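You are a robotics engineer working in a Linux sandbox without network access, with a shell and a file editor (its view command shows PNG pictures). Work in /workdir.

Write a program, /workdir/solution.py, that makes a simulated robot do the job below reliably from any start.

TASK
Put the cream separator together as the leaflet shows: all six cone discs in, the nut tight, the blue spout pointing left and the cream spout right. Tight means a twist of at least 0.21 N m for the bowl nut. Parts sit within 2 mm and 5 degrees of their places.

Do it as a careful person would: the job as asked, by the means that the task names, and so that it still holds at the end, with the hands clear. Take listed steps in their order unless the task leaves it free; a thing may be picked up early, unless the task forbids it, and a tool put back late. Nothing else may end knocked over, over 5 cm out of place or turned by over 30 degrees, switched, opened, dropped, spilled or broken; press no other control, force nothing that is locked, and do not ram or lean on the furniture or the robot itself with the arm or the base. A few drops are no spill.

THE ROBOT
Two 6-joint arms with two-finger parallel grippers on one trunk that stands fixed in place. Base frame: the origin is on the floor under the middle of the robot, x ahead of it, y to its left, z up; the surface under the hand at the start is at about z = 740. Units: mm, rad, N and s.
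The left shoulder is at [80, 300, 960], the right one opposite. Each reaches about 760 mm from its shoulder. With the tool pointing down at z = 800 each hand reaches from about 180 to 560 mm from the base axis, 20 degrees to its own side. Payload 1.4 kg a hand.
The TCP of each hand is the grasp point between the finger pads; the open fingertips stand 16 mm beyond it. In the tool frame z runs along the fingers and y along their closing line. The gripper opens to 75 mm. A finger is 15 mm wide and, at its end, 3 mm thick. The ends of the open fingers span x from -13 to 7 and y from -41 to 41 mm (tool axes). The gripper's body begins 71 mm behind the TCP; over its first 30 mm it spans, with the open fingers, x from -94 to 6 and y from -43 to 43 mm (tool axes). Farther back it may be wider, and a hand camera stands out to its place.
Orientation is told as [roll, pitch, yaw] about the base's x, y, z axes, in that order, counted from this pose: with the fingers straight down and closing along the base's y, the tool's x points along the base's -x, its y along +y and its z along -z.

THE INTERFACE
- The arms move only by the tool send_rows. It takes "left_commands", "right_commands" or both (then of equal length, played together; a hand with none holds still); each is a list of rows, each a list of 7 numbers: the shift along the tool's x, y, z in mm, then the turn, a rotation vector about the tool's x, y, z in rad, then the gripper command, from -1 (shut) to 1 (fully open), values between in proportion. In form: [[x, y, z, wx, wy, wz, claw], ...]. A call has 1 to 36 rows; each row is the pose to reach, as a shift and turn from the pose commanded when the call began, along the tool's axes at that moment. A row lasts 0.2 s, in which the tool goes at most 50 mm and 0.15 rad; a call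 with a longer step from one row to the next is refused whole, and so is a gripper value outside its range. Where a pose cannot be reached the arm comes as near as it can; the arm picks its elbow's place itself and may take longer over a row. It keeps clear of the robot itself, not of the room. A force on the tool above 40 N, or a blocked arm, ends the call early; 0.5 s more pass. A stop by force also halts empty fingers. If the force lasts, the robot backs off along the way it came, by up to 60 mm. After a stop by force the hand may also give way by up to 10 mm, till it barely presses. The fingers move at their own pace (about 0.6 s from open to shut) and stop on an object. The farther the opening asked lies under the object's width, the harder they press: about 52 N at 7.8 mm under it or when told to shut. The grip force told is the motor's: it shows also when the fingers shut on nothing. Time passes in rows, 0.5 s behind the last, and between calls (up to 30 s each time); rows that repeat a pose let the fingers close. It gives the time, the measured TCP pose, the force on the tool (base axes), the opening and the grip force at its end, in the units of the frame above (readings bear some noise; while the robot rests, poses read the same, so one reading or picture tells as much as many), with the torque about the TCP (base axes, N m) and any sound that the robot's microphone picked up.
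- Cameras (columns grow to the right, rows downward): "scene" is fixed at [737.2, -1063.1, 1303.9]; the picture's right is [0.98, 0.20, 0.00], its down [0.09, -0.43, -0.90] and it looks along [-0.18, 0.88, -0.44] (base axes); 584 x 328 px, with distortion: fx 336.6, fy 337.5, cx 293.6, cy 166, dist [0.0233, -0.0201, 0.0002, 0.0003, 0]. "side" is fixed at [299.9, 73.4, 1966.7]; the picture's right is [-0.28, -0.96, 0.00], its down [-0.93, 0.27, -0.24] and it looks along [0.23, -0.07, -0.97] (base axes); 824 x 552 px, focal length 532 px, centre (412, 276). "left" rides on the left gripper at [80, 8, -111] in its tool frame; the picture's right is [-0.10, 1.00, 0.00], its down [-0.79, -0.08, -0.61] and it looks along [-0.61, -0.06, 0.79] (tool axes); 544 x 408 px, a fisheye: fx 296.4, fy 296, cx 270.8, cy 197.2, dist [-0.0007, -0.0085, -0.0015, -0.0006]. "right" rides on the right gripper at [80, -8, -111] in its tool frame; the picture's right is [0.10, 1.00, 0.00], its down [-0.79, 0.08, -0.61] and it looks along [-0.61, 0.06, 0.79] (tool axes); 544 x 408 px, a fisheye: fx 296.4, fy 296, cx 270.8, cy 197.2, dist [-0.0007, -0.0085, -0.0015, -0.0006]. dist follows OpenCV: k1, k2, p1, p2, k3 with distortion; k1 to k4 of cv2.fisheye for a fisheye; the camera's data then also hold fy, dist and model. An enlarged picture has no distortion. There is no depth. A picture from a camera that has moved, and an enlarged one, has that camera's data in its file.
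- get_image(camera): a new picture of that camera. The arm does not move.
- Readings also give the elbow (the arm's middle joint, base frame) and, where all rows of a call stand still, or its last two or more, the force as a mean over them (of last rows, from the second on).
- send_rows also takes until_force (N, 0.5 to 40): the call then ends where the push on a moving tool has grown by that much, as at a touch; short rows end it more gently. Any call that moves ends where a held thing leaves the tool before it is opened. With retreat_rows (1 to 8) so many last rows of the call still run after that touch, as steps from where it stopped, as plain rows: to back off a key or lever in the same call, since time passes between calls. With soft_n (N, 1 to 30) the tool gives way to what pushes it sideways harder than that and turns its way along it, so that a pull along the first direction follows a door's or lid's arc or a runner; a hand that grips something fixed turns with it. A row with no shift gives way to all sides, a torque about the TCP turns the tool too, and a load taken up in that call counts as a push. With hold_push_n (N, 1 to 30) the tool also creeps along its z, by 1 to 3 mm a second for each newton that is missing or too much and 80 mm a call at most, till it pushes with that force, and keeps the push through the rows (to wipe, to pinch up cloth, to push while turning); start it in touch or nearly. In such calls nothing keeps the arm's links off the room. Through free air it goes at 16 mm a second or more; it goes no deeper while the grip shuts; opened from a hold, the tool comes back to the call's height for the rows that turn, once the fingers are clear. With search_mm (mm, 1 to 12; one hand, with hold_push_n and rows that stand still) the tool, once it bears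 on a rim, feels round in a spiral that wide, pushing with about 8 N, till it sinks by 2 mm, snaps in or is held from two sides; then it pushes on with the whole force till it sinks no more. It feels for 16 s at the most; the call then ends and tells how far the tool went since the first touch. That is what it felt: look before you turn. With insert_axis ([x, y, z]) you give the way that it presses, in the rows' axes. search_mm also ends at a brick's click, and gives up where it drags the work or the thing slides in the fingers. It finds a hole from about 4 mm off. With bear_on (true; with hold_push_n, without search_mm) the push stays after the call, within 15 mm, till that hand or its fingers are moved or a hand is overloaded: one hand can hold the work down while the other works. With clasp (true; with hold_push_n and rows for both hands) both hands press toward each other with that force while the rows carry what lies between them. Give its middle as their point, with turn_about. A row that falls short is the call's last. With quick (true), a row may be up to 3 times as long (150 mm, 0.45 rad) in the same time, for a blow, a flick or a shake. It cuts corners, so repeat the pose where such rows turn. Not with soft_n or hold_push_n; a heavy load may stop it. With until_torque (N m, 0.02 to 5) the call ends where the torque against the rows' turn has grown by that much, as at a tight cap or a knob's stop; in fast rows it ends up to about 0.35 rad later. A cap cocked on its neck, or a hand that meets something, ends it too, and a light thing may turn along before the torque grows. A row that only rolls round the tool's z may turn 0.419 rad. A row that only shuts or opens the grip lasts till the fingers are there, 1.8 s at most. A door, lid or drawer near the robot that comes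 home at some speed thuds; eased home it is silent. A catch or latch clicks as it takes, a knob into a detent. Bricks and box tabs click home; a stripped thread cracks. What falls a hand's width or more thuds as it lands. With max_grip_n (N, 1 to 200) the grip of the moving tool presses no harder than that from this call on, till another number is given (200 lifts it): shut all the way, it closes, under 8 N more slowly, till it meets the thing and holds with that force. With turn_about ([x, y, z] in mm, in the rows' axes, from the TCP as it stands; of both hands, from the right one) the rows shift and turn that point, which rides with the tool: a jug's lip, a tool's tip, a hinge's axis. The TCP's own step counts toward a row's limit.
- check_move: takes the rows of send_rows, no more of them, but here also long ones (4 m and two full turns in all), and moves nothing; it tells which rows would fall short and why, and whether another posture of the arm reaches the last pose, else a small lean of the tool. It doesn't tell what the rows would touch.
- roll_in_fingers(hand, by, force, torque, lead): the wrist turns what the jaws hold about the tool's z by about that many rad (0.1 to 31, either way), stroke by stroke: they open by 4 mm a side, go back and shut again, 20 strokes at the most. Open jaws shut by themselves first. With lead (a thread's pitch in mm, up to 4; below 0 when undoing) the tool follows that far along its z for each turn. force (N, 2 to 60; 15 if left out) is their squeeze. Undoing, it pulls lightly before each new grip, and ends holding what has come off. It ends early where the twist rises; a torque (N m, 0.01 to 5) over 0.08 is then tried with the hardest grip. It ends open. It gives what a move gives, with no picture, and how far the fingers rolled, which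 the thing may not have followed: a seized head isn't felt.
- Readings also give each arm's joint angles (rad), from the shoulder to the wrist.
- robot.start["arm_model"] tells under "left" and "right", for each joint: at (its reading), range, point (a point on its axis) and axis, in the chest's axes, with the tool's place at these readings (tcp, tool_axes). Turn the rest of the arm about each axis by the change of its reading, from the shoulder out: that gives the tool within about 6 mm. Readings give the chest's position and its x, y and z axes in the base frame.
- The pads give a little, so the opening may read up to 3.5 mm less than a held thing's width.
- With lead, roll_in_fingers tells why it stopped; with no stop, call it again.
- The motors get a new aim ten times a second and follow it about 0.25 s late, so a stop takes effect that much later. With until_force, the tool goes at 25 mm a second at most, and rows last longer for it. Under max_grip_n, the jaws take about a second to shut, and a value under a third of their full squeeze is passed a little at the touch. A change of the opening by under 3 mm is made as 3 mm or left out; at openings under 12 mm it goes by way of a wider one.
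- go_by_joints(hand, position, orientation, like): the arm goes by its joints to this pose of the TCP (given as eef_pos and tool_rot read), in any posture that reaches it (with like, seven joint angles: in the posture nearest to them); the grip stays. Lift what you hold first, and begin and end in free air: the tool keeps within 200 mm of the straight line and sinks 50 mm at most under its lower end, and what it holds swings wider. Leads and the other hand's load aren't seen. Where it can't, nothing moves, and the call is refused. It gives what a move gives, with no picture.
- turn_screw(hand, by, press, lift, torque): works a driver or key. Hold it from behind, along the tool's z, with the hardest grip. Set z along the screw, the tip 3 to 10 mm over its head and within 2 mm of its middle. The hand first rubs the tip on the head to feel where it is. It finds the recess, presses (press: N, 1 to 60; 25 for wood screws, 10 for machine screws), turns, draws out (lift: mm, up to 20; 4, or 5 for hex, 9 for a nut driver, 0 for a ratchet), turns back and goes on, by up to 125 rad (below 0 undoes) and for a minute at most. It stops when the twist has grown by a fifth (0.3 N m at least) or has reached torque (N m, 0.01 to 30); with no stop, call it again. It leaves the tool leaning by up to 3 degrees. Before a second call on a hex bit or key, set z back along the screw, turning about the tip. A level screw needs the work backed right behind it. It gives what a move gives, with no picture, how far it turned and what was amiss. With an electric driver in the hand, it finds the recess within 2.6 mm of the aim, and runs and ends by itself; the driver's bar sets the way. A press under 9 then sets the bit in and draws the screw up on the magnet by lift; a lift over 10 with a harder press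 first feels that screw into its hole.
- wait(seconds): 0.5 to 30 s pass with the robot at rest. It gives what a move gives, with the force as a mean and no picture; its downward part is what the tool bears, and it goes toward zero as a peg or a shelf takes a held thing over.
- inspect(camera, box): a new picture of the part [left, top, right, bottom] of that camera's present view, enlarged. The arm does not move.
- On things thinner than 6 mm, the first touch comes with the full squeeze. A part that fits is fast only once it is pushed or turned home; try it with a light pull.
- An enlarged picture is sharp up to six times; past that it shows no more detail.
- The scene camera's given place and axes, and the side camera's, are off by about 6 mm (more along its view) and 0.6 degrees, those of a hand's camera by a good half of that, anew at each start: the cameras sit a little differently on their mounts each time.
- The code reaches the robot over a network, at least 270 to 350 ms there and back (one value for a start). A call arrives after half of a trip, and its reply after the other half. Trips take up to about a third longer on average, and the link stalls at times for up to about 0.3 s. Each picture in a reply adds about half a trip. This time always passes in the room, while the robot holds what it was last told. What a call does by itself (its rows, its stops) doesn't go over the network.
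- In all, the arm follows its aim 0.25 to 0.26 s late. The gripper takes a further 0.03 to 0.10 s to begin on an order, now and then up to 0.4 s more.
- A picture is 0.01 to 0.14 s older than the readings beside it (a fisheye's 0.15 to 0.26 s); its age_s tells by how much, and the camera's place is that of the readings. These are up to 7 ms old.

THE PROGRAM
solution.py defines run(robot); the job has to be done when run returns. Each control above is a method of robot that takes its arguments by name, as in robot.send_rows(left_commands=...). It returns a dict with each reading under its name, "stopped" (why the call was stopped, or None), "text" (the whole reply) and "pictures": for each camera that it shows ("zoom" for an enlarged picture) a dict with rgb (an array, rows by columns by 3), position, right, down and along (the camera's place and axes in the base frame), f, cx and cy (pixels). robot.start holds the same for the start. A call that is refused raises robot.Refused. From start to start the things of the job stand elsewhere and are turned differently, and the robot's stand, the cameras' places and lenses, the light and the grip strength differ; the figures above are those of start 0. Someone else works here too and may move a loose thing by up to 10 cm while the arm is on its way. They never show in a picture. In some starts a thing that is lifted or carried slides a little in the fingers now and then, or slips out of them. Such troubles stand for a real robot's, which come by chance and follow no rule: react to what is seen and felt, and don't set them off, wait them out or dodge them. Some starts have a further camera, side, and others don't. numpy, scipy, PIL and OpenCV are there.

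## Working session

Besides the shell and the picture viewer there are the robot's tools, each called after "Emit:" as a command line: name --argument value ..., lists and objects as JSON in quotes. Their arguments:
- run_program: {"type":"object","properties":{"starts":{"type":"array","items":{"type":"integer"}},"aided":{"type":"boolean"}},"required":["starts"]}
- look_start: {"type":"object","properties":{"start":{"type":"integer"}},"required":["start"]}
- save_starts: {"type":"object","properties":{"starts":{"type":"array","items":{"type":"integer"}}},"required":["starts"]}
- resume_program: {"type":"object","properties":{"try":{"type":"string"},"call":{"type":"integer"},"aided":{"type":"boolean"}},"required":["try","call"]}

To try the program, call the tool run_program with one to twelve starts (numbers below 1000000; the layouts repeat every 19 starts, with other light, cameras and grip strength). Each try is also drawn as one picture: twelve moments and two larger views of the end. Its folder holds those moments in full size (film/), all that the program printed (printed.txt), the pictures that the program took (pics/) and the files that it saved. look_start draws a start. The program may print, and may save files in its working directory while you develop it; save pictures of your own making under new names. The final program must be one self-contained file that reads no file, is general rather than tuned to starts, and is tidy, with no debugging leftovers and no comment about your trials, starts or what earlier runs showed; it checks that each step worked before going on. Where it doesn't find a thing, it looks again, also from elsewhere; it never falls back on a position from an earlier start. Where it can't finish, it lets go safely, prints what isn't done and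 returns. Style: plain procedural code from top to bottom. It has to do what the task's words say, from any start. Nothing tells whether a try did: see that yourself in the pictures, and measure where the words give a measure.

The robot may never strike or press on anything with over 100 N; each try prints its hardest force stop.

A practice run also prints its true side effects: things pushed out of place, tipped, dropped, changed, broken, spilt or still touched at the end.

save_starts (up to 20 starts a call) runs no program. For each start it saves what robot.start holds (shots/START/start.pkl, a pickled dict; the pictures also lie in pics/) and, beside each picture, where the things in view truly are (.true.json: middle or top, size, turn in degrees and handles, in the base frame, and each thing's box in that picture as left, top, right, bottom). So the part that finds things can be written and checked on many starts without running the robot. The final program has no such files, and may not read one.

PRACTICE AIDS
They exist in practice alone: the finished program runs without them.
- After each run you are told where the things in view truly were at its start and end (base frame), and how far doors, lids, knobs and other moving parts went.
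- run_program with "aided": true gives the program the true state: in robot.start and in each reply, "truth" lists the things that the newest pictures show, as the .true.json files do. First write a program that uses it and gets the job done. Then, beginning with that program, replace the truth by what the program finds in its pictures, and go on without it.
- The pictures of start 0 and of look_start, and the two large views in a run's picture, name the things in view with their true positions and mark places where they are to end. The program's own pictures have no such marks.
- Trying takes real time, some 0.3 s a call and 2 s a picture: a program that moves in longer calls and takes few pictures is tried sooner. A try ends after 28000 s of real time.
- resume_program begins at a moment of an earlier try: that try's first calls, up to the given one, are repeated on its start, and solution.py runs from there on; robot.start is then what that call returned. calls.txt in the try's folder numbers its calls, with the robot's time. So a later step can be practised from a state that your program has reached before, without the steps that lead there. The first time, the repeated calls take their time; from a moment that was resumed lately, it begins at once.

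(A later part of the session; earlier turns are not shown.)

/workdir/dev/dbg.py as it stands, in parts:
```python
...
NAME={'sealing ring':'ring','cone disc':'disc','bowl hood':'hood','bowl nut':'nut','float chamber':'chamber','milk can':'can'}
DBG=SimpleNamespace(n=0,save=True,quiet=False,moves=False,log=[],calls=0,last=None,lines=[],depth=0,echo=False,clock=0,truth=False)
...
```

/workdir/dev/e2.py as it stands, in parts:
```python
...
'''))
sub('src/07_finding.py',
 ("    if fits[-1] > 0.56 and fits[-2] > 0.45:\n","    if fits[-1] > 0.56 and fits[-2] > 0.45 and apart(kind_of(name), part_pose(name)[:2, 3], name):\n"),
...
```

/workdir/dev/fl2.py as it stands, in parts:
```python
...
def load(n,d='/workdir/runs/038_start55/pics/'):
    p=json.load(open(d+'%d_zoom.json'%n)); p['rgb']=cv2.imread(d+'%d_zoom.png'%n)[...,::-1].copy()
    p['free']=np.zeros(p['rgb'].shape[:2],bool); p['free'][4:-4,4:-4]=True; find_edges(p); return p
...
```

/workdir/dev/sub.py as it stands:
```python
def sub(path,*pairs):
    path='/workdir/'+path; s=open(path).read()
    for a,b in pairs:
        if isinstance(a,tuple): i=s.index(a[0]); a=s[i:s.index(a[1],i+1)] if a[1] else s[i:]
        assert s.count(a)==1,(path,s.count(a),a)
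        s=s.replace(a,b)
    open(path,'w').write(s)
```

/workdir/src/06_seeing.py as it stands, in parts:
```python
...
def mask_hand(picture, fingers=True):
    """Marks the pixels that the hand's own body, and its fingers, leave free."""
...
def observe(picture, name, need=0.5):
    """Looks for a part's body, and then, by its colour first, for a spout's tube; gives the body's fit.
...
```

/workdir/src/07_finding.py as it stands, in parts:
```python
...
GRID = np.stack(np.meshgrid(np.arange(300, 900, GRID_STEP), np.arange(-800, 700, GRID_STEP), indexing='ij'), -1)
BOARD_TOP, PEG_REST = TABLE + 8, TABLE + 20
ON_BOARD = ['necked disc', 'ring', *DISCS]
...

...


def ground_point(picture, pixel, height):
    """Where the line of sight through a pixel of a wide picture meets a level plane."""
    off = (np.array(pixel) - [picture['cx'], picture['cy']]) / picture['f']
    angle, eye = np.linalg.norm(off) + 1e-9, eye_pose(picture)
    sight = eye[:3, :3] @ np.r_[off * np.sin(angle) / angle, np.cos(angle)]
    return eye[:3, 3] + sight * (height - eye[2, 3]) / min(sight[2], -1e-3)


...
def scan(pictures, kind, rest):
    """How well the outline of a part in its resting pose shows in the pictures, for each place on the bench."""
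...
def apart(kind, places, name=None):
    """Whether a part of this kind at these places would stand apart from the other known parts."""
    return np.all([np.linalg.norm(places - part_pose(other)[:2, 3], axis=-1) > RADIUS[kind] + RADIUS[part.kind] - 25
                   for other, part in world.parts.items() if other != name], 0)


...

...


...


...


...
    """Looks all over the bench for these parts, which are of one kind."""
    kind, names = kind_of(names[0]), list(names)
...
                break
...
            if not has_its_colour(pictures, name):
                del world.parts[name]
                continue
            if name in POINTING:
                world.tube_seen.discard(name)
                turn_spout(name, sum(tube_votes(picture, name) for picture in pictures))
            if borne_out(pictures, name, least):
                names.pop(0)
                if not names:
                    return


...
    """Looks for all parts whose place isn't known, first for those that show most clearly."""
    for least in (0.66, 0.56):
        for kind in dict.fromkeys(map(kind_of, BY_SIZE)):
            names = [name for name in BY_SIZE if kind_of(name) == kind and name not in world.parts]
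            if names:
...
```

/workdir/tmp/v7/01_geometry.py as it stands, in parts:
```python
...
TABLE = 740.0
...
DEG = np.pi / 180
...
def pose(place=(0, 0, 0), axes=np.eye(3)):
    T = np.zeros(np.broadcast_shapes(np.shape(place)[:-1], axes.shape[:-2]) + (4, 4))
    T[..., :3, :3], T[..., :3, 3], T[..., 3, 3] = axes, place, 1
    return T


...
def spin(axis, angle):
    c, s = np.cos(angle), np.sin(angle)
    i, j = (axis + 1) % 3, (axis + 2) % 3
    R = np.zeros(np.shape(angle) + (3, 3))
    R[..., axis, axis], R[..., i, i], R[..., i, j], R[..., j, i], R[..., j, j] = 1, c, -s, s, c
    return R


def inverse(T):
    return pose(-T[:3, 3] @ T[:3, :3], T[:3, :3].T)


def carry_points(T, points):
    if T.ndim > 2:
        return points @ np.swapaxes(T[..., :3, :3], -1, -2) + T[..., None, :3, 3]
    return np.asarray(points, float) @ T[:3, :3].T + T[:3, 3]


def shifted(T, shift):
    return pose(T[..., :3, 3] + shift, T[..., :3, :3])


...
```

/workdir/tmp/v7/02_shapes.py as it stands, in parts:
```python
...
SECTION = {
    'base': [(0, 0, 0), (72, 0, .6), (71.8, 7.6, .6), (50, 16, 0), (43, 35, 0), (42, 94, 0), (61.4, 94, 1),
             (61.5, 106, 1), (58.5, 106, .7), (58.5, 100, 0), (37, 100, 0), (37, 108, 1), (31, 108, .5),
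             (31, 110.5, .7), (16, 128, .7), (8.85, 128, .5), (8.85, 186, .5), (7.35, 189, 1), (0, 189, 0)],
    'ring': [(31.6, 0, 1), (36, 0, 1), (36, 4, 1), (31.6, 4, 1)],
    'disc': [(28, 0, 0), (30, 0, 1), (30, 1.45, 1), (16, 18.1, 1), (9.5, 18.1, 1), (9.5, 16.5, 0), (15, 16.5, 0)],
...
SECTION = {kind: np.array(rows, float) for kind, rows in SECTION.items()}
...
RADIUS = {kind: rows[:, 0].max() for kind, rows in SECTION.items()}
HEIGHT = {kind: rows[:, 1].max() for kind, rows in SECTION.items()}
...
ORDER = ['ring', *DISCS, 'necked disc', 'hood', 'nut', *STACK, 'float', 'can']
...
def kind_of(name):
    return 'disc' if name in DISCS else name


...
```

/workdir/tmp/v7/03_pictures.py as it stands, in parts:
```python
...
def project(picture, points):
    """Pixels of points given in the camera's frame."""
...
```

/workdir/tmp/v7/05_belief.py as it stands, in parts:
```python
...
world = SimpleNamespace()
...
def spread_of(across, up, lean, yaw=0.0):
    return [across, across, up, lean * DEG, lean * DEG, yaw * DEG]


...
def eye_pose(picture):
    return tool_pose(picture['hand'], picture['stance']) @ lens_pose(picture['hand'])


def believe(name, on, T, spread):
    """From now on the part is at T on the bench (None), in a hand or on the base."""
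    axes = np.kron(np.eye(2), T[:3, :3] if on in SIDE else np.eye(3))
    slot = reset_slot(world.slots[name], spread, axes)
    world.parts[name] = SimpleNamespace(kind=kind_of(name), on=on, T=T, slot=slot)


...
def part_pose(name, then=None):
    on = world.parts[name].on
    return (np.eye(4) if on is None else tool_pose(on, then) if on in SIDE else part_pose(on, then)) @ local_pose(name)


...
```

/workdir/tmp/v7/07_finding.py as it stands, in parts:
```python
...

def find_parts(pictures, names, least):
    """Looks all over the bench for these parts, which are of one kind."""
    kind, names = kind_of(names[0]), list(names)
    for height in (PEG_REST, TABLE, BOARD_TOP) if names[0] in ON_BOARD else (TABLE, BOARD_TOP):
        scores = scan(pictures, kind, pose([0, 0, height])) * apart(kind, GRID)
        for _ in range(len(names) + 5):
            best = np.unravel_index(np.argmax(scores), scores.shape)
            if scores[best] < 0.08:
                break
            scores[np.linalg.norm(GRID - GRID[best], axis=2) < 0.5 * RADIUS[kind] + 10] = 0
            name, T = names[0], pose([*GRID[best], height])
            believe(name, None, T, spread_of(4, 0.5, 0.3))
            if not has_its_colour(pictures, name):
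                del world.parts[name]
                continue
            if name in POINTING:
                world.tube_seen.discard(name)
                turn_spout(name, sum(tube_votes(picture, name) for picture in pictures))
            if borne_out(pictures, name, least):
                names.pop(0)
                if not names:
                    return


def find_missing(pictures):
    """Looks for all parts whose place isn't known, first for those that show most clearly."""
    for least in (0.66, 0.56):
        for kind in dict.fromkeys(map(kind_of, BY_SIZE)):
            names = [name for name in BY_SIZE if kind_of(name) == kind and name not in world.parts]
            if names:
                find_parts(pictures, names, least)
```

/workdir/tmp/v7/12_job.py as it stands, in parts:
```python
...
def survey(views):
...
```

Emit:
run_program --starts '[0,3,4,5,6,9,20,26]' --aided true

```text
start 0: the program ran to its end; ended at 284 s after 102 calls; force stops 0; side effects: none; picture: runs/057_start0/film.png
truly, at the start (base frame, mm): sealing ring middle [395.0, 323.0, 762.0], turned -91.0 degrees; cone disc middle [394.0, 235.0, 769.0], turned -91.0 degrees; cone disc middle [393.0, 147.0, 769.0], turned -91.0 degrees; cone disc middle [392.0, 59.0, 769.0], turned -91.0 degrees; cone disc middle [485.0, 322.0, 769.0], turned -91.0 degrees; cone disc middle [484.0, 234.0, 769.0], turned -91.0 degrees; cone disc middle [483.0, 146.0, 769.0], turned -91.0 degrees; necked disc middle [482.0, 58.0, 778.0], turned -91.0 degrees; bowl hood middle [479.0, -68.0, 773.0], turned -83.0 degrees; milk spout middle [646.0, 53.0, 770.0], turned 117.0 degrees; cream spout middle [436.0, -312.0, 761.0], turned -96.0 degrees; float chamber middle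 [648.0, -283.0, 768.0], turned 103.0 degrees; float middle [526.0, -559.0, 752.0], turned -35.0 degrees; milk can middle [707.0, -496.0, 783.0], turned -154.0 degrees; bowl nut middle [395.0, -79.0, 746.0], turned -22.0 degrees; peg board middle [439.0, 191.0, 760.0], turned -91.0 degrees
truly, at the end (base frame, mm): sealing ring middle [395.0, 323.0, 762.0], turned -91.0 degrees; cone disc middle [394.0, 235.0, 769.0], turned -91.0 degrees; cone disc middle [393.0, 150.0, 772.0], turned -86.0 degrees; cone disc middle [393.0, 59.0, 769.0], turned -92.0 degrees; cone disc middle [485.0, 322.0, 769.0], turned -91.0 degrees; cone disc middle [484.0, 234.0, 769.0], turned -91.0 degrees; cone disc middle [483.0, 146.0, 769.0], turned -91.0 degrees; necked disc middle [487.0, 75.0, 779.0], turned -83.0 degrees; bowl hood middle [489.0, -61.0, 773.0], turned -83.0 degrees; milk spout middle [646.0, 53.0, 770.0], turned 117.0 degrees; cream spout middle [436.0, -312.0, 761.0], turned -96.0 degrees; float chamber middle [648.0, -283.0, 768.0], turned 103.0 degrees; float middle [538.0, -479.0, 752.0], turned -26.0 degrees; milk can middle [707.0, -496.0, 783.0], turned -154.0 degrees; bowl nut middle [395.0, -79.0, 746.0], turned -22.0 degrees; peg board middle [439.0, 191.0, 760.0], turned -91.0 degrees
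truly, parts that move: separator crank turns from 0 (shut) to 360 (open) degrees: -0 at the start, -0 to -0 on the way, -0 at the end
disc 2 from [392. 150. 801.] at [395. 147. 991.] row 11 -> [394.0, 150.0, 772.0] tilt 33
necked disc from [482.  59. 798.] at [482.  62. 992.] row 8 -> [487.0, 75.0, 779.0] tilt 31
hood from [480. -68. 780.] at [488. -62. 949.] row 8 -> [489.0, -61.0, 773.0] tilt 0
nut from [395. -80. 779.] at [396. -79. 971.] row 10 -> [395.0, -79.0, 746.0] tilt 0
float from [ 530. -564.  783.] at [ 561. -350.  877.] row 9 -> [538.0, -479.0, 752.0] tilt 0

start 3: the program ran to its end; ended at 304 s after 111 calls; force stops 0; side effects: sep crank was changed; picture: runs/057_start3/film.png
truly, at the start (base frame, mm): sealing ring middle [409.0, 363.0, 762.0], turned -86.0 degrees; cone disc middle [416.0, 275.0, 769.0], turned -86.0 degrees; cone disc middle [422.0, 187.0, 769.0], turned -86.0 degrees; cone disc middle [428.0, 100.0, 769.0], turned -86.0 degrees; cone disc middle [499.0, 369.0, 769.0], turned -86.0 degrees; cone disc middle [505.0, 281.0, 769.0], turned -86.0 degrees; cone disc middle [511.0, 194.0, 769.0], turned -86.0 degrees; necked disc middle [518.0, 106.0, 778.0], turned -86.0 degrees; bowl hood middle [747.0, 32.0, 773.0], turned -108.0 degrees; milk spout middle [642.0, 317.0, 770.0], turned 87.0 degrees; cream spout middle [495.0, -137.0, 761.0], turned -97.0 degrees; float chamber middle [711.0, -96.0, 768.0], turned -179.0 degrees; float middle [461.0, -381.0, 752.0], turned -82.0 degrees; milk can middle [661.0, -392.0, 783.0], turned 113.0 degrees; bowl nut middle [437.0, 22.0, 746.0], turned -150.0 degrees; peg board middle [463.0, 234.0, 760.0], turned -86.0 degrees
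truly, at the end (base frame, mm): sealing ring middle [409.0, 363.0, 762.0], turned -86.0 degrees; cone disc middle [452.0, 297.0, 757.0], turned -68.0 degrees; cone disc middle [467.0, 159.0, 757.0], turned -72.0 degrees; cone disc middle [428.0, 100.0, 769.0], turned -86.0 degrees; cone disc middle [499.0, 369.0, 769.0], turned -86.0 degrees; cone disc middle [506.0, 281.0, 769.0], turned -92.0 degrees; cone disc middle [511.0, 194.0, 769.0], turned -85.0 degrees; necked disc middle [517.0, 106.0, 778.0], turned -95.0 degrees; bowl hood middle [724.0, 32.0, 773.0], turned -107.0 degrees; milk spout middle [642.0, 317.0, 770.0], turned 87.0 degrees; cream spout middle [495.0, -137.0, 761.0], turned -97.0 degrees; float chamber middle [711.0, -96.0, 768.0], turned -179.0 degrees; float middle [652.0, -244.0, 752.0], turned -71.0 degrees; milk can middle [661.0, -392.0, 783.0], turned 113.0 degrees; bowl nut middle [454.0, 18.0, 746.0], turned -151.0 degrees; peg board middle [463.0, 234.0, 760.0], turned -86.0 degrees
truly, parts that move: separator crank turns from 0 (shut) to 360 (open) degrees: -0 at the start, -11.6 to -0 on the way, -11.6 at the end
disc 1 from [421. 276. 802.] at [424. 274. 993.] row 11 -> [452.0, 297.0, 757.0] tilt 180
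disc 2 from [428. 187. 800.] at [439. 173. 989.] row 12 -> [452.0, 297.0, 757.0] tilt 180
disc 2 from [428. 187. 800.] at [439. 173. 989.] row 12 -> [467.0, 159.0, 757.0] tilt 180
The necked disc has left the fingers.
hood from [751.  33. 778.] at [717.  45. 966.] row 9 -> [724.0, 32.0, 773.0] tilt 0
nut from [440.  22. 781.] at [521.   9. 974.] row 14 -> [454.0, 18.0, 746.0] tilt 0
float from [ 467. -383.  782.] at [584. -44. 956.] row 14 -> [652.0, -244.0, 752.0] tilt 0

start 4: the program ran to its end; ended at 295 s after 105 calls; force stops 0; side effects: none; picture: runs/057_start4/film.png
truly, at the start (base frame, mm): sealing ring middle [437.0, 328.0, 762.0], turned -97.0 degrees; cone disc middle [426.0, 241.0, 769.0], turned -97.0 degrees; cone disc middle [416.0, 154.0, 769.0], turned -97.0 degrees; cone disc middle [405.0, 66.0, 769.0], turned -97.0 degrees; cone disc middle [526.0, 318.0, 769.0], turned -97.0 degrees; cone disc middle [515.0, 230.0, 769.0], turned -97.0 degrees; cone disc middle [505.0, 143.0, 769.0], turned -97.0 degrees; necked disc middle [494.0, 56.0, 778.0], turned -97.0 degrees; bowl hood middle [491.0, -130.0, 773.0], turned -84.0 degrees; milk spout middle [659.0, 141.0, 770.0], turned -84.0 degrees; cream spout middle [426.0, -286.0, 761.0], turned -89.0 degrees; float chamber middle [696.0, -210.0, 768.0], turned -132.0 degrees; float middle [504.0, -440.0, 752.0], turned 87.0 degrees; milk can middle [799.0, -486.0, 783.0], turned 53.0 degrees; bowl nut middle [457.0, -43.0, 746.0], turned 161.0 degrees; peg board middle [465.0, 192.0, 760.0], turned -97.0 degrees
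truly, at the end (base frame, mm): sealing ring middle [437.0, 328.0, 762.0], turned -97.0 degrees; cone disc middle [426.0, 241.0, 769.0], turned -97.0 degrees; cone disc middle [423.0, 163.0, 771.0], turned -93.0 degrees; cone disc middle [405.0, 65.0, 769.0], turned -101.0 degrees; cone disc middle [526.0, 318.0, 769.0], turned -97.0 degrees; cone disc middle [515.0, 230.0, 769.0], turned -97.0 degrees; cone disc middle [505.0, 143.0, 769.0], turned -97.0 degrees; necked disc middle [495.0, 55.0, 778.0], turned -99.0 degrees; bowl hood middle [460.0, -146.0, 773.0], turned -88.0 degrees; milk spout middle [659.0, 141.0, 770.0], turned -84.0 degrees; cream spout middle [426.0, -286.0, 761.0], turned -89.0 degrees; float chamber middle [696.0, -210.0, 768.0], turned -132.0 degrees; float middle [517.0, -396.0, 752.0], turned 91.0 degrees; milk can middle [799.0, -486.0, 783.0], turned 53.0 degrees; bowl nut middle [458.0, -42.0, 746.0], turned 162.0 degrees; peg board middle [465.0, 192.0, 760.0], turned -97.0 degrees
truly, parts that move: separator crank turns from 0 (shut) to 360 (open) degrees: -0 at the start, -0 to -0 on the way, -0 at the end
disc 2 from [415. 155. 799.] at [415. 156. 990.] row 9 -> [423.0, 163.0, 771.0] tilt 32
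necked disc from [493.  57. 799.] at [505.  41. 994.] row 12 -> [495.0, 55.0, 778.0] tilt 0
hood from [ 493. -131.  779.] at [ 439. -152.  962.] row 9 -> [460.0, -146.0, 773.0] tilt 0
nut from [458. -43. 779.] at [502. -61. 970.] row 13 -> [458.0, -42.0, 746.0] tilt 0
float from [ 510. -443.  783.] at [ 549. -288.  872.] row 7 -> [517.0, -396.0, 752.0] tilt 0

start 5: the program ran to its end; ended at 289 s after 105 calls; force stops 0; side effects: none; picture: runs/057_start5/film.png
truly, at the start (base frame, mm): sealing ring middle [432.0, 464.0, 762.0], turned -91.0 degrees; cone disc middle [430.0, 376.0, 769.0], turned -91.0 degrees; cone disc middle [429.0, 288.0, 769.0], turned -91.0 degrees; cone disc middle [427.0, 200.0, 769.0], turned -91.0 degrees; cone disc middle [522.0, 462.0, 769.0], turned -91.0 degrees; cone disc middle [520.0, 374.0, 769.0], turned -91.0 degrees; cone disc middle [519.0, 286.0, 769.0], turned -91.0 degrees; necked disc middle [517.0, 198.0, 778.0], turned -91.0 degrees; bowl hood middle [481.0, 13.0, 773.0], turned -174.0 degrees; milk spout middle [680.0, 236.0, 770.0], turned 121.0 degrees; cream spout middle [541.0, -225.0, 761.0], turned -65.0 degrees; float chamber middle [773.0, -49.0, 768.0], turned 61.0 degrees; float middle [488.0, -451.0, 752.0], turned -83.0 degrees; milk can middle [709.0, -452.0, 783.0], turned 178.0 degrees; bowl nut middle [413.0, -66.0, 746.0], turned -48.0 degrees; peg board middle [474.0, 331.0, 760.0], turned -91.0 degrees
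truly, at the end (base frame, mm): sealing ring middle [432.0, 464.0, 762.0], turned -91.0 degrees; cone disc middle [430.0, 376.0, 769.0], turned -91.0 degrees; cone disc middle [442.0, 290.0, 771.0], turned -96.0 degrees; cone disc middle [413.0, 200.0, 771.0], turned -84.0 degrees; cone disc middle [522.0, 462.0, 769.0], turned -91.0 degrees; cone disc middle [520.0, 374.0, 769.0], turned -91.0 degrees; cone disc middle [518.0, 286.0, 769.0], turned -91.0 degrees; necked disc middle [517.0, 199.0, 778.0], turned -72.0 degrees; bowl hood middle [473.0, 7.0, 773.0], turned -174.0 degrees; milk spout middle [680.0, 236.0, 770.0], turned 121.0 degrees; cream spout middle [541.0, -225.0, 761.0], turned -65.0 degrees; float chamber middle [773.0, -49.0, 768.0], turned 61.0 degrees; float middle [505.0, -391.0, 752.0], turned -77.0 degrees; milk can middle [709.0, -452.0, 783.0], turned 178.0 degrees; bowl nut middle [415.0, -67.0, 746.0], turned -48.0 degrees; peg board middle [474.0, 331.0, 760.0], turned -91.0 degrees
truly, parts that move: separator crank turns from 0 (shut) to 360 (open) degrees: -0 at the start, -0 to -0 on the way, -0 at the end
disc 1 from [428. 205. 799.] at [429. 206. 992.] row 10 -> [413.0, 200.0, 771.0] tilt 32
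disc 2 from [434. 293. 803.] at [435. 292. 992.] row 10 -> [442.0, 290.0, 771.0] tilt 31
disc 2 from [434. 293. 803.] at [435. 292. 992.] row 10 -> [413.0, 200.0, 771.0] tilt 32
necked disc from [521. 202. 801.] at [522. 202. 972.] row 6 -> [517.0, 199.0, 778.0] tilt 0
hood from [484.  15. 780.] at [444.  39. 941.] row 8 -> [473.0, 7.0, 773.0] tilt 0
nut from [415. -63. 780.] at [417. -65. 971.] row 10 -> [415.0, -67.0, 746.0] tilt 0
float from [ 496. -454.  781.] at [ 537. -277.  860.] row 8 -> [505.0, -391.0, 752.0] tilt 0

start 6: the program ran to its end; ended at 298 s after 109 calls; force stops 0; side effects: none; picture: runs/057_start6/film.png
truly, at the start (base frame, mm): sealing ring middle [458.0, 345.0, 762.0], turned -97.0 degrees; cone disc middle [447.0, 257.0, 769.0], turned -97.0 degrees; cone disc middle [437.0, 170.0, 769.0], turned -97.0 degrees; cone disc middle [427.0, 83.0, 769.0], turned -97.0 degrees; cone disc middle [547.0, 334.0, 769.0], turned -97.0 degrees; cone disc middle [537.0, 247.0, 769.0], turned -97.0 degrees; cone disc middle [526.0, 159.0, 769.0], turned -97.0 degrees; necked disc middle [516.0, 72.0, 778.0], turned -97.0 degrees; bowl hood middle [477.0, -69.0, 773.0], turned 94.0 degrees; milk spout middle [689.0, 189.0, 770.0], turned 93.0 degrees; cream spout middle [442.0, -340.0, 761.0], turned -99.0 degrees; float chamber middle [695.0, -235.0, 768.0], turned 6.0 degrees; float middle [486.0, -566.0, 752.0], turned 114.0 degrees; milk can middle [656.0, -449.0, 783.0], turned -93.0 degrees; bowl nut middle [365.0, -55.0, 746.0], turned 119.0 degrees; peg board middle [487.0, 208.0, 760.0], turned -97.0 degrees
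truly, at the end (base frame, mm): sealing ring middle [458.0, 345.0, 762.0], turned -97.0 degrees; cone disc middle [447.0, 257.0, 769.0], turned -97.0 degrees; cone disc middle [437.0, 170.0, 769.0], turned -97.0 degrees; cone disc middle [472.0, 125.0, 757.0], turned -39.0 degrees; cone disc middle [547.0, 334.0, 769.0], turned -97.0 degrees; cone disc middle [537.0, 247.0, 769.0], turned -97.0 degrees; cone disc middle [526.0, 159.0, 769.0], turned -97.0 degrees; necked disc middle [515.0, 72.0, 778.0], turned -97.0 degrees; bowl hood middle [481.0, -68.0, 773.0], turned 96.0 degrees; milk spout middle [689.0, 189.0, 770.0], turned 93.0 degrees; cream spout middle [442.0, -340.0, 761.0], turned -99.0 degrees; float chamber middle [695.0, -235.0, 768.0], turned 6.0 degrees; float middle [492.0, -551.0, 752.0], turned 115.0 degrees; milk can middle [656.0, -449.0, 783.0], turned -93.0 degrees; bowl nut middle [367.0, -54.0, 746.0], turned 119.0 degrees; peg board middle [487.0, 208.0, 760.0], turned -97.0 degrees
truly, parts that move: separator crank turns from 0 (shut) to 360 (open) degrees: -0 at the start, -0 to -0 on the way, -0 at the end
disc 1 from [427.  85. 798.] at [430.  81. 990.] row 11 -> [481.0, 117.0, 757.0] tilt 180
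disc 2 from [436. 170. 797.] at [435. 170. 986.] row 9 -> [481.0, 114.0, 758.0] tilt 177
necked disc from [516.  74. 799.] at [518.  75. 993.] row 10 -> [515.0, 72.0, 778.0] tilt 0
hood from [479. -69. 779.] at [487. -64. 980.] row 11 -> [481.0, -68.0, 773.0] tilt 0
nut from [365. -54. 780.] at [366. -53. 966.] row 7 -> [367.0, -54.0, 746.0] tilt 0
float from [ 495. -569.  784.] at [ 517. -480.  846.] row 10 -> [492.0, -551.0, 752.0] tilt 0

start 9: the program ran to its end; ended at 290 s after 104 calls; force stops 0; side effects: none; picture: runs/057_start9/film.png
truly, at the start (base frame, mm): sealing ring middle [404.0, 325.0, 762.0], turned -92.0 degrees; cone disc middle [402.0, 238.0, 769.0], turned -92.0 degrees; cone disc middle [399.0, 150.0, 769.0], turned -92.0 degrees; cone disc middle [397.0, 62.0, 769.0], turned -92.0 degrees; cone disc middle [494.0, 323.0, 769.0], turned -92.0 degrees; cone disc middle [492.0, 235.0, 769.0], turned -92.0 degrees; cone disc middle [489.0, 147.0, 769.0], turned -92.0 degrees; necked disc middle [487.0, 59.0, 778.0], turned -92.0 degrees; bowl hood middle [598.0, 24.0, 773.0], turned -72.0 degrees; milk spout middle [646.0, 247.0, 770.0], turned 72.0 degrees; cream spout middle [481.0, -276.0, 761.0], turned 14.0 degrees; float chamber middle [772.0, -156.0, 768.0], turned -9.0 degrees; float middle [420.0, -548.0, 752.0], turned -175.0 degrees; milk can middle [616.0, -484.0, 783.0], turned -86.0 degrees; bowl nut middle [450.0, -63.0, 746.0], turned -160.0 degrees; peg board middle [445.0, 192.0, 760.0], turned -92.0 degrees
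truly, at the end (base frame, mm): sealing ring middle [404.0, 325.0, 762.0], turned -92.0 degrees; cone disc middle [402.0, 237.0, 769.0], turned -92.0 degrees; cone disc middle [399.0, 150.0, 769.0], turned -91.0 degrees; cone disc middle [403.0, 71.0, 771.0], turned -90.0 degrees; cone disc middle [494.0, 323.0, 769.0], turned -92.0 degrees; cone disc middle [492.0, 235.0, 769.0], turned -92.0 degrees; cone disc middle [489.0, 147.0, 769.0], turned -92.0 degrees; necked disc middle [487.0, 58.0, 778.0], turned -91.0 degrees; bowl hood middle [595.0, 22.0, 773.0], turned -72.0 degrees; milk spout middle [646.0, 247.0, 770.0], turned 72.0 degrees; cream spout middle [481.0, -276.0, 761.0], turned 14.0 degrees; float chamber middle [772.0, -156.0, 768.0], turned -9.0 degrees; float middle [496.0, -360.0, 752.0], turned -153.0 degrees; milk can middle [616.0, -484.0, 783.0], turned -86.0 degrees; bowl nut middle [450.0, -62.0, 746.0], turned -160.0 degrees; peg board middle [445.0, 192.0, 760.0], turned -92.0 degrees
truly, parts that move: separator crank turns from 0 (shut) to 360 (open) degrees: -0 at the start, -0 to -0 on the way, -0 at the end
disc 1 from [398.  65. 800.] at [399.  65. 991.] row 9 -> [403.0, 71.0, 771.0] tilt 32
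disc 2 from [398. 152. 797.] at [397. 153. 968.] row 6 -> [403.0, 71.0, 771.0] tilt 32
necked disc from [487.  60. 800.] at [487.  63. 972.] row 6 -> [487.0, 58.0, 778.0] tilt 0
hood from [600.  26. 778.] at [600.  27. 950.] row 8 -> [595.0, 22.0, 773.0] tilt 0
nut from [450. -60. 779.] at [450. -60. 952.] row 6 -> [450.0, -62.0, 746.0] tilt 0
float from [ 428. -553.  782.] at [ 547. -231.  922.] row 13 -> [496.0, -360.0, 752.0] tilt 0

start 20: the program ran to its end; ended at 311 s after 115 calls; force stops 0; side effects: none; picture: runs/057_start20/film.png
truly, at the start (base frame, mm): sealing ring middle [478.0, 301.0, 762.0], turned -96.0 degrees; cone disc middle [469.0, 213.0, 769.0], turned -96.0 degrees; cone disc middle [461.0, 125.0, 769.0], turned -96.0 degrees; cone disc middle [452.0, 38.0, 769.0], turned -96.0 degrees; cone disc middle [568.0, 292.0, 769.0], turned -96.0 degrees; cone disc middle [559.0, 204.0, 769.0], turned -96.0 degrees; cone disc middle [550.0, 117.0, 769.0], turned -96.0 degrees; necked disc middle [541.0, 29.0, 778.0], turned -96.0 degrees; bowl hood middle [502.0, -100.0, 773.0], turned -138.0 degrees; milk spout middle [705.0, 67.0, 770.0], turned 84.0 degrees; cream spout middle [554.0, -289.0, 761.0], turned -96.0 degrees; float chamber middle [805.0, -247.0, 768.0], turned 73.0 degrees; float middle [515.0, -559.0, 752.0], turned 7.0 degrees; milk can middle [701.0, -527.0, 783.0], turned 81.0 degrees; bowl nut middle [409.0, -176.0, 746.0], turned -9.0 degrees; peg board middle [510.0, 165.0, 760.0], turned -96.0 degrees
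truly, at the end (base frame, mm): sealing ring middle [478.0, 301.0, 762.0], turned -96.0 degrees; cone disc middle [469.0, 213.0, 769.0], turned -96.0 degrees; cone disc middle [462.0, 144.0, 772.0], turned -97.0 degrees; cone disc middle [461.0, 47.0, 771.0], turned -88.0 degrees; cone disc middle [568.0, 292.0, 769.0], turned -96.0 degrees; cone disc middle [559.0, 204.0, 769.0], turned -96.0 degrees; cone disc middle [550.0, 116.0, 769.0], turned -96.0 degrees; necked disc middle [541.0, 29.0, 778.0], turned -95.0 degrees; bowl hood middle [507.0, -98.0, 773.0], turned -138.0 degrees; milk spout middle [705.0, 67.0, 770.0], turned 84.0 degrees; cream spout middle [554.0, -289.0, 761.0], turned -96.0 degrees; float chamber middle [805.0, -247.0, 768.0], turned 73.0 degrees; float middle [563.0, -425.0, 752.0], turned 22.0 degrees; milk can middle [701.0, -527.0, 783.0], turned 81.0 degrees; bowl nut middle [412.0, -176.0, 746.0], turned -2.0 degrees; peg board middle [510.0, 165.0, 760.0], turned -96.0 degrees
truly, parts that move: separator crank turns from 0 (shut) to 360 (open) degrees: -0 at the start, -0 to -0 on the way, -0 at the end
disc 1 from [453.  40. 800.] at [493.   1. 991.] row 14 -> [462.0, 47.0, 771.0] tilt 31
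disc 2 from [461. 129. 800.] at [463. 126. 992.] row 11 -> [462.0, 144.0, 772.0] tilt 33
disc 2 from [461. 129. 800.] at [463. 126. 992.] row 11 -> [462.0, 47.0, 771.0] tilt 31
necked disc from [543.  30. 799.] at [544.  31. 994.] row 10 -> [541.0, 29.0, 778.0] tilt 0
hood from [506. -99. 780.] at [514. -96. 984.] row 12 -> [507.0, -98.0, 773.0] tilt 0
nut from [ 411. -176.  778.] at [ 413. -176.  968.] row 8 -> [412.0, -176.0, 746.0] tilt 0
float from [ 522. -564.  784.] at [ 602. -297.  911.] row 11 -> [563.0, -425.0, 752.0] tilt 0

start 26: the program ran to its end; ended at 309 s after 111 calls; force stops 0; side effects: none; picture: runs/057_start26/film.png
truly, at the start (base frame, mm): sealing ring middle [450.0, 340.0, 762.0], turned -92.0 degrees; cone disc middle [448.0, 252.0, 769.0], turned -92.0 degrees; cone disc middle [445.0, 164.0, 769.0], turned -92.0 degrees; cone disc middle [442.0, 76.0, 769.0], turned -92.0 degrees; cone disc middle [540.0, 337.0, 769.0], turned -92.0 degrees; cone disc middle [538.0, 249.0, 769.0], turned -92.0 degrees; cone disc middle [535.0, 161.0, 769.0], turned -92.0 degrees; necked disc middle [532.0, 73.0, 778.0], turned -92.0 degrees; bowl hood middle [491.0, -71.0, 773.0], turned 93.0 degrees; milk spout middle [719.0, 139.0, 770.0], turned -21.0 degrees; cream spout middle [490.0, -244.0, 761.0], turned -77.0 degrees; float chamber middle [713.0, -163.0, 768.0], turned 143.0 degrees; float middle [457.0, -412.0, 752.0], turned -147.0 degrees; milk can middle [730.0, -448.0, 783.0], turned 102.0 degrees; bowl nut middle [421.0, -34.0, 746.0], turned -98.0 degrees; peg board middle [491.0, 206.0, 760.0], turned -92.0 degrees
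truly, at the end (base frame, mm): sealing ring middle [450.0, 340.0, 762.0], turned -92.0 degrees; cone disc middle [448.0, 252.0, 769.0], turned -92.0 degrees; cone disc middle [445.0, 164.0, 769.0], turned -89.0 degrees; cone disc middle [442.0, 76.0, 769.0], turned -92.0 degrees; cone disc middle [540.0, 337.0, 769.0], turned -92.0 degrees; cone disc middle [538.0, 249.0, 769.0], turned -92.0 degrees; cone disc middle [535.0, 161.0, 769.0], turned -92.0 degrees; necked disc middle [531.0, 74.0, 778.0], turned -93.0 degrees; bowl hood middle [491.0, -70.0, 773.0], turned 93.0 degrees; milk spout middle [719.0, 139.0, 770.0], turned -21.0 degrees; cream spout middle [490.0, -244.0, 761.0], turned -77.0 degrees; float chamber middle [713.0, -163.0, 768.0], turned 143.0 degrees; float middle [473.0, -389.0, 752.0], turned -144.0 degrees; milk can middle [730.0, -448.0, 783.0], turned 102.0 degrees; bowl nut middle [423.0, -32.0, 746.0], turned -97.0 degrees; peg board middle [491.0, 206.0, 760.0], turned -92.0 degrees
truly, parts that move: separator crank turns from 0 (shut) to 360 (open) degrees: -0 at the start, -0 to -0 on the way, -0 at the end
necked disc from [532.  72. 796.] at [577.  23. 988.] row 14 -> [531.0, 74.0, 778.0] tilt 0
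hood from [492. -71. 779.] at [500. -66. 985.] row 12 -> [491.0, -70.0, 773.0] tilt 0
nut from [423. -34. 780.] at [425. -32. 966.] row 7 -> [423.0, -32.0, 746.0] tilt 0
float from [ 464. -417.  781.] at [ 522. -307.  841.] row 6 -> [473.0, -389.0, 752.0] tilt 0
```

```bash
cd /workdir && sed -n 30,90p src/01_geometry.py && cat > /tmp/e.py <<'E'
from sub import sub
sub('src/07_finding.py',
('''

def ground_point(''','''
# The leans at which a fallen part may lie: against a peg, on its side, or upside down.
FALLEN = {'disc': (32, 180), 'necked disc': (32, 117), 'hood': (90, 117), 'nut': (90,)}


def ground_point('''),
('''def find_parts(pictures, names, least):
    """Looks all over the bench for these parts, which are of one kind."""
    kind, names = kind_of(names[0]), list(names)
    for height in (PEG_REST, TABLE, BOARD_TOP) if names[0] in ON_BOARD else (TABLE, BOARD_TOP):
        scores = scan(pictures, kind, pose([0, 0, height])) * apart(kind, GRID)
        for _ in range(len(names) + 5):
            best = np.unravel_index(np.argmax(scores), scores.shape)
            if scores[best] < 0.08:
                break
            scores[np.linalg.norm(GRID - GRID[best], axis=2) < 0.5 * RADIUS[kind] + 10] = 0
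            name, T = names[0], pose([*GRID[best], height])
            believe(name, None, T, spread_of(4, 0.5, 0.3))
''','''def lying(kind, lean, yaw, height):
    """The pose of a part that leans by that much toward the yaw and has its lowest point at the height."""
    r, z, _ = SECTION[kind].T
    return pose([0, 0, height + np.max(r * np.sin(lean) - z * np.cos(lean))], spin(2, yaw) @ spin(1, lean))


def rests_of(name, fallen):
    """The poses in which a part may rest, in groups that are tried one after the other."""
    kind, heights = kind_of(name), [PEG_REST] * (name in ON_BOARD) + [TABLE, BOARD_TOP]
    if not fallen:
        return [[pose([0, 0, height])] for height in heights]
    tipped = [lying(kind, lean * DEG, yaw, height) for lean in FALLEN.get(kind, ()) for height in heights[-2:]
              for yaw in np.arange(12 if lean < 180 else 1) * 30 * DEG]
    return [[pose([0, 0, height]) for height in heights] + tipped]


def has_fallen(T):
    return T[2, 2] < np.cos(15 * DEG)


def find_parts(pictures, names, least, fallen):
    """Looks all over the bench for these parts, which are of one kind."""
    kind, names = kind_of(names[0]), list(names)
    for rests in rests_of(names[0], fallen):
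        scores = np.array([scan(pictures, kind, rest) for rest in rests]) * apart(kind, GRID)
        for _ in range(len(names) + 4 + len(rests)):
            k, *cell = np.unravel_index(np.argmax(scores), scores.shape)
            if scores.max() < 0.08:
                break
            name, T = names[0], shifted(rests[k], [*GRID[tuple(cell)], 0])
            scores[k, np.linalg.norm(GRID - T[:2, 3], axis=2) < 0.5 * RADIUS[kind] + 10] = 0
            believe(name, None, T, spread_of(5, 2, 6, 9) if has_fallen(T) else spread_of(4, 0.5, 0.3))
'''),
('''def find_missing(pictures):''','''def find_missing(pictures, fallen=False):'''),
('''find_parts(pictures, names, least)

''','''find_parts(pictures, names, least, fallen)

'''))
E
cd dev && PYTHONPATH=. python /tmp/e.py; cd ..; grep -n "find_parts(" src/*.py
cat > dev/fal1.py <<'E'
import glob,sys,time,pickle
exec(''.join(open(f).read() for f in sorted(glob.glob('/workdir/src/[0-9]*.py'))))
exec(open('/workdir/dev/dbg.py').read()); DBG.echo=True; DBG.save=False; DBG.quiet=True
_bo=borne_out
def borne_out(pictures,name,least=0.56):
    T=part_pose(name); r=_bo(pictures,name,least)
    if '-v' in sys.argv: print('    try',name,T[:3,3].round(),'lean %.0f'%(np.arccos(T[2,2])/DEG),r)
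    return r
for f in sorted(glob.glob('/workdir/runs/%s*/survey*.pkl'%sys.argv[1])):
    d,pics,tr=pickle.load(open(f,'rb')); vars(world).update(d); pics=[mask_hand(p) for p in pics]
    lost=[n for n in ORDER if n not in world.parts]; t=time.time()
    find_missing(pics,True); print(f.split('/')[-2:],'%.0f s'%(time.time()-t))
    for n in lost:
        if n not in world.parts: print('  ',n,'NOT FOUND'); continue
        T=part_pose(n); k=kind_of(n); m=carry_points(T,[0,0,HEIGHT[k]/2]); fits=sorted([observe(p,n,2) for p in pics])[::-1]
        t=min((t for t in tr if NAME.get(t['name'],t['name'])==k),key=lambda t:np.linalg.norm(t['centre']-m))
        print('  ',n,m.round(),'lean %.0f'%(np.arccos(T[2,2])/DEG),'| true',t['centre'],t['tilt'],'| fits',np.round(np.array(fits[:3])*100))
E
timeout 560 python dev/fal1.py 057_start0 -v
```

```text
def spin(axis, angle):
    c, s = np.cos(angle), np.sin(angle)
    i, j = (axis + 1) % 3, (axis + 2) % 3
    R = np.zeros(np.shape(angle) + (3, 3))
    R[..., axis, axis], R[..., i, i], R[..., i, j], R[..., j, i], R[..., j, j] = 1, c, -s, s, c
    return R


def inverse(T):
    return pose(-T[:3, 3] @ T[:3, :3], T[:3, :3].T)


def carry_points(T, points):
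    if T.ndim > 2:
        return points @ np.swapaxes(T[..., :3, :3], -1, -2) + T[..., None, :3, 3]
    return np.asarray(points, float) @ T[:3, :3].T + T[:3, 3]


def shifted(T, shift):
    return pose(T[..., :3, 3] + shift, T[..., :3, :3])


def raised(T, height):
    return shifted(T, [0, 0, height])


def nudged(T, change):
    """T shifted by change[:3] and turned about its own origin by change[3:], in the outer frame's axes."""
    return pose(T[..., :3, 3] + change[:3], turn(change[3:]) @ T[..., :3, :3])


def difference(T, origin):
    return np.r_[T[:3, 3] - origin[:3, 3], turn_vector(T[:3, :3] @ origin[:3, :3].T)]


def wrap(angle):
    return (angle + np.pi) % (2 * np.pi) - np.pi


def yaw_of(T):
    return np.arctan2(T[1, 0], T[0, 0])


def lean_of(T):
    return np.arccos(np.clip(T[2, 2], -1, 1))


def circle(radius, height, count):
    angle = np.arange(count) * 2 * np.pi / count
    return np.c_[radius * np.cos(angle), radius * np.sin(angle), np.full(count, height)]


def tool_axes(tilt, heading):
    """Fingers tilted from straight down toward the heading, closing along a level line."""
    return spin(2, heading) @ spin(1, -tilt) @ DOWN


src/07_finding.py:135:def find_parts(pictures, names, least, fallen):
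src/07_finding.py:165:                find_parts(pictures, names, least, fallen)
    try hood [490. -60. 740.] lean 0 True
    try float [ 535. -480.  740.] lean 0 True
    try necked disc [485.  65. 764.] lean 32 True
    try disc 1 [390.  60. 760.] lean 0 True
    try disc 2 [395.  55. 758.] lean 180 False
    try disc 2 [735.  30. 764.] lean 32 False
    try disc 2 [745.  25. 756.] lean 32 True
    try nut [395. -80. 740.] lean 0 True
['057_start0', 'survey.pkl'] 108 s
   disc 1 [392.  59. 769.] lean 0 | true [393.0, 59.0, 769.0] 0 | fits [83. 79. 77.]
   disc 2 [748.  39. 764.] lean 32 | true [483.0, 146.0, 769.0] 0 | fits [70. 68. 63.]
   necked disc [488.  74. 778.] lean 34 | true [487.0, 75.0, 779.0] 31 | fits [76. 71. 70.]
   hood [488. -63. 773.] lean 0 | true [489.0, -61.0, 773.0] 0 | fits [78. 76. 74.]
   nut [394. -81. 746.] lean 0 | true [395.0, -79.0, 746.0] 0 | fits [73. 70. 63.]
   float [ 536. -483.  752.] lean 0 | true [538.0, -479.0, 752.0] 0 | fits [80. 77. 76.]
```

```bash
cd /workdir && cat > dev/fal2.py <<'E'
import glob,sys,time,pickle
exec(''.join(open(f).read() for f in sorted(glob.glob('/workdir/src/[0-9]*.py'))))
def crops(pics,X,half=40):
    row=[]
    for p in pics:
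        c=project(p,carry_points(inverse(eye_pose(p)),np.array(X,float))).round().astype(int)
        im=np.pad((255*(p['rgb']/255.)**0.7).astype(np.uint8),((400,400),(400,400),(0,0))); c=np.clip(c,-300,700)+400
        row.append(cv2.resize(im[c[1]-half:c[1]+half,c[0]-half:c[0]+half][::-1,::-1],(200,200),interpolation=cv2.INTER_CUBIC))
    return np.hstack(row)
rows=[]
for a in sys.argv[1:]:
    r,*X=a.split(','); d,pics,tr=pickle.load(open('/workdir/runs/%s'%r+('' if 'pkl' in r else '/survey.pkl'),'rb')); vars(world).update(d); rows.append(crops(pics,[float(x) for x in X]))
cv2.imwrite('/workdir/tmp/a.png',np.vstack(rows)[...,::-1])
E
python dev/fal2.py 057_start0,393,150,772 057_start0,748,39,764 057_start3,452,297,757 057_start5,413,200,771
```

```text
(no output)
```

View /workdir/tmp/a.png

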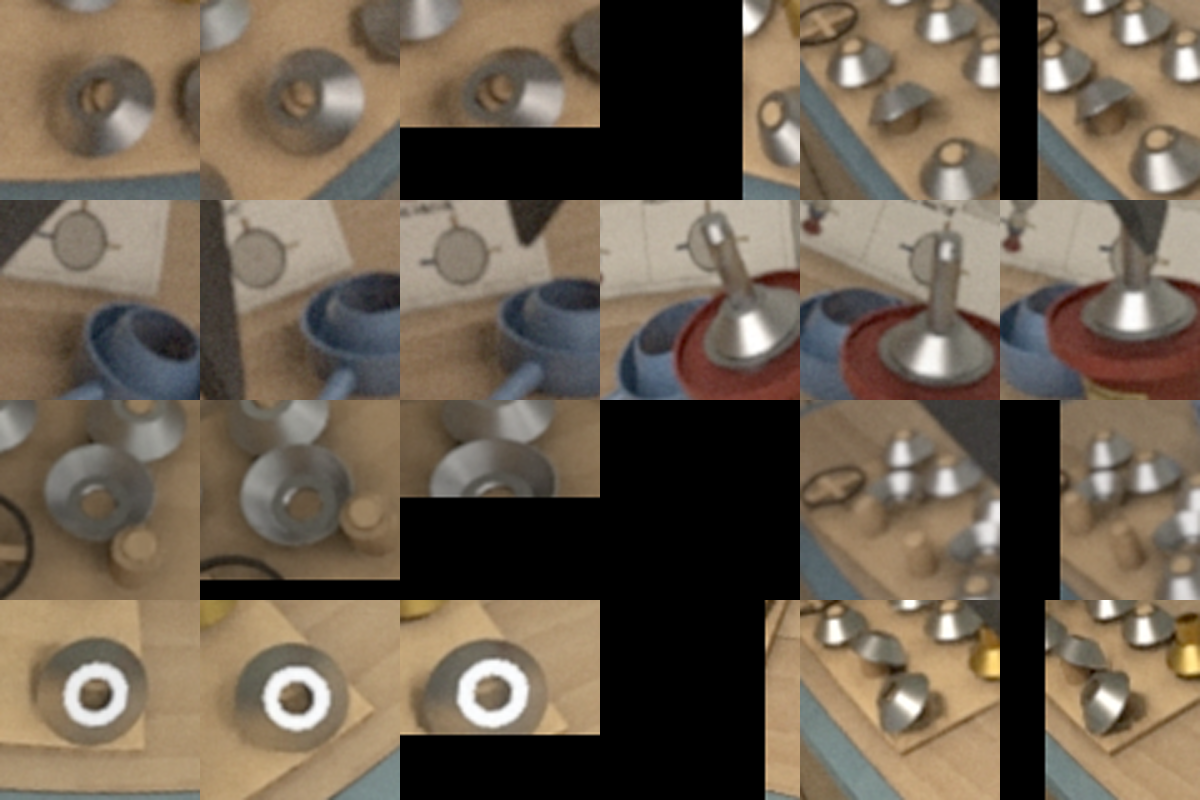

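```bash
cd /workdir && cat > dev/fal3.py <<'E'
import glob,sys,time,pickle
exec(''.join(open(f).read() for f in sorted(glob.glob('/workdir/src/[0-9]*.py'))))
np.set_printoptions(suppress=True,precision=2,linewidth=170)
d,pics,tr=pickle.load(open('/workdir/runs/057_start0/survey.pkl','rb')); vars(world).update(d); pics=[mask_hand(p) for p in pics]
print([n for n in ORDER if n not in world.parts])
rests=rests_of('disc 1',True)[0]; t=time.time()
S=np.array([scan(pics,'disc',r) for r in rests]); print(time.time()-t,len(rests))
for X in ((393,150),(393,59),(748,39)):
    m=np.linalg.norm(GRID-X,axis=2)<20
    print(X,apart('disc',np.array(X,float)),(S*m).max((1,2)))
for f in world.fixtures: print(f[0],f[1][:3,3].round(),end='; ')
E
python dev/fal3.py
```

```text
['disc 1', 'disc 2', 'necked disc', 'hood', 'nut', 'float']
17.420470476150513 29
(393, 150) True [0.15 0.14 0.12 0.1  0.1  0.15 0.18 0.15 0.14 0.16 0.15 0.15 0.16 0.14 0.09 0.13 0.11 0.18 0.21 0.17 0.13 0.16 0.17 0.12 0.15 0.14 0.1  0.14 0.15]
(393, 59) True [0.32 0.17 0.2  0.12 0.13 0.15 0.13 0.14 0.14 0.14 0.14 0.16 0.14 0.14 0.13 0.12 0.14 0.16 0.14 0.12 0.14 0.13 0.14 0.13 0.16 0.16 0.14 0.27 0.26]
(748, 39) True [0.07 0.07 0.07 0.26 0.14 0.07 0.06 0.07 0.06 0.04 0.06 0.09 0.08 0.05 0.11 0.27 0.13 0.07 0.04 0.05 0.04 0.03 0.04 0.05 0.05 0.05 0.12 0.08 0.08]
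crank [ 653. -102.  740.]; handle [ 596. -102.  758.]; board [482.  57. 740.]; peg [482.  57. 740.]; board [395. 324. 740.]; peg [395. 324. 740.]; bar [395. 324. 756.]; bar [395. 324. 756.]; bar [395. 324. 756.]; bar [395. 324. 756.]; board [392.  59. 740.]; peg [392.  59. 740.]; board [393. 147. 740.]; peg [393. 147. 740.]; board [394. 235. 740.]; peg [394. 235. 740.]; board [483. 146. 740.]; peg [483. 146. 740.]; board [484. 235. 740.]; peg [484. 235. 740.]; board [485. 323. 740.]; peg [485. 323. 740.]; 
```

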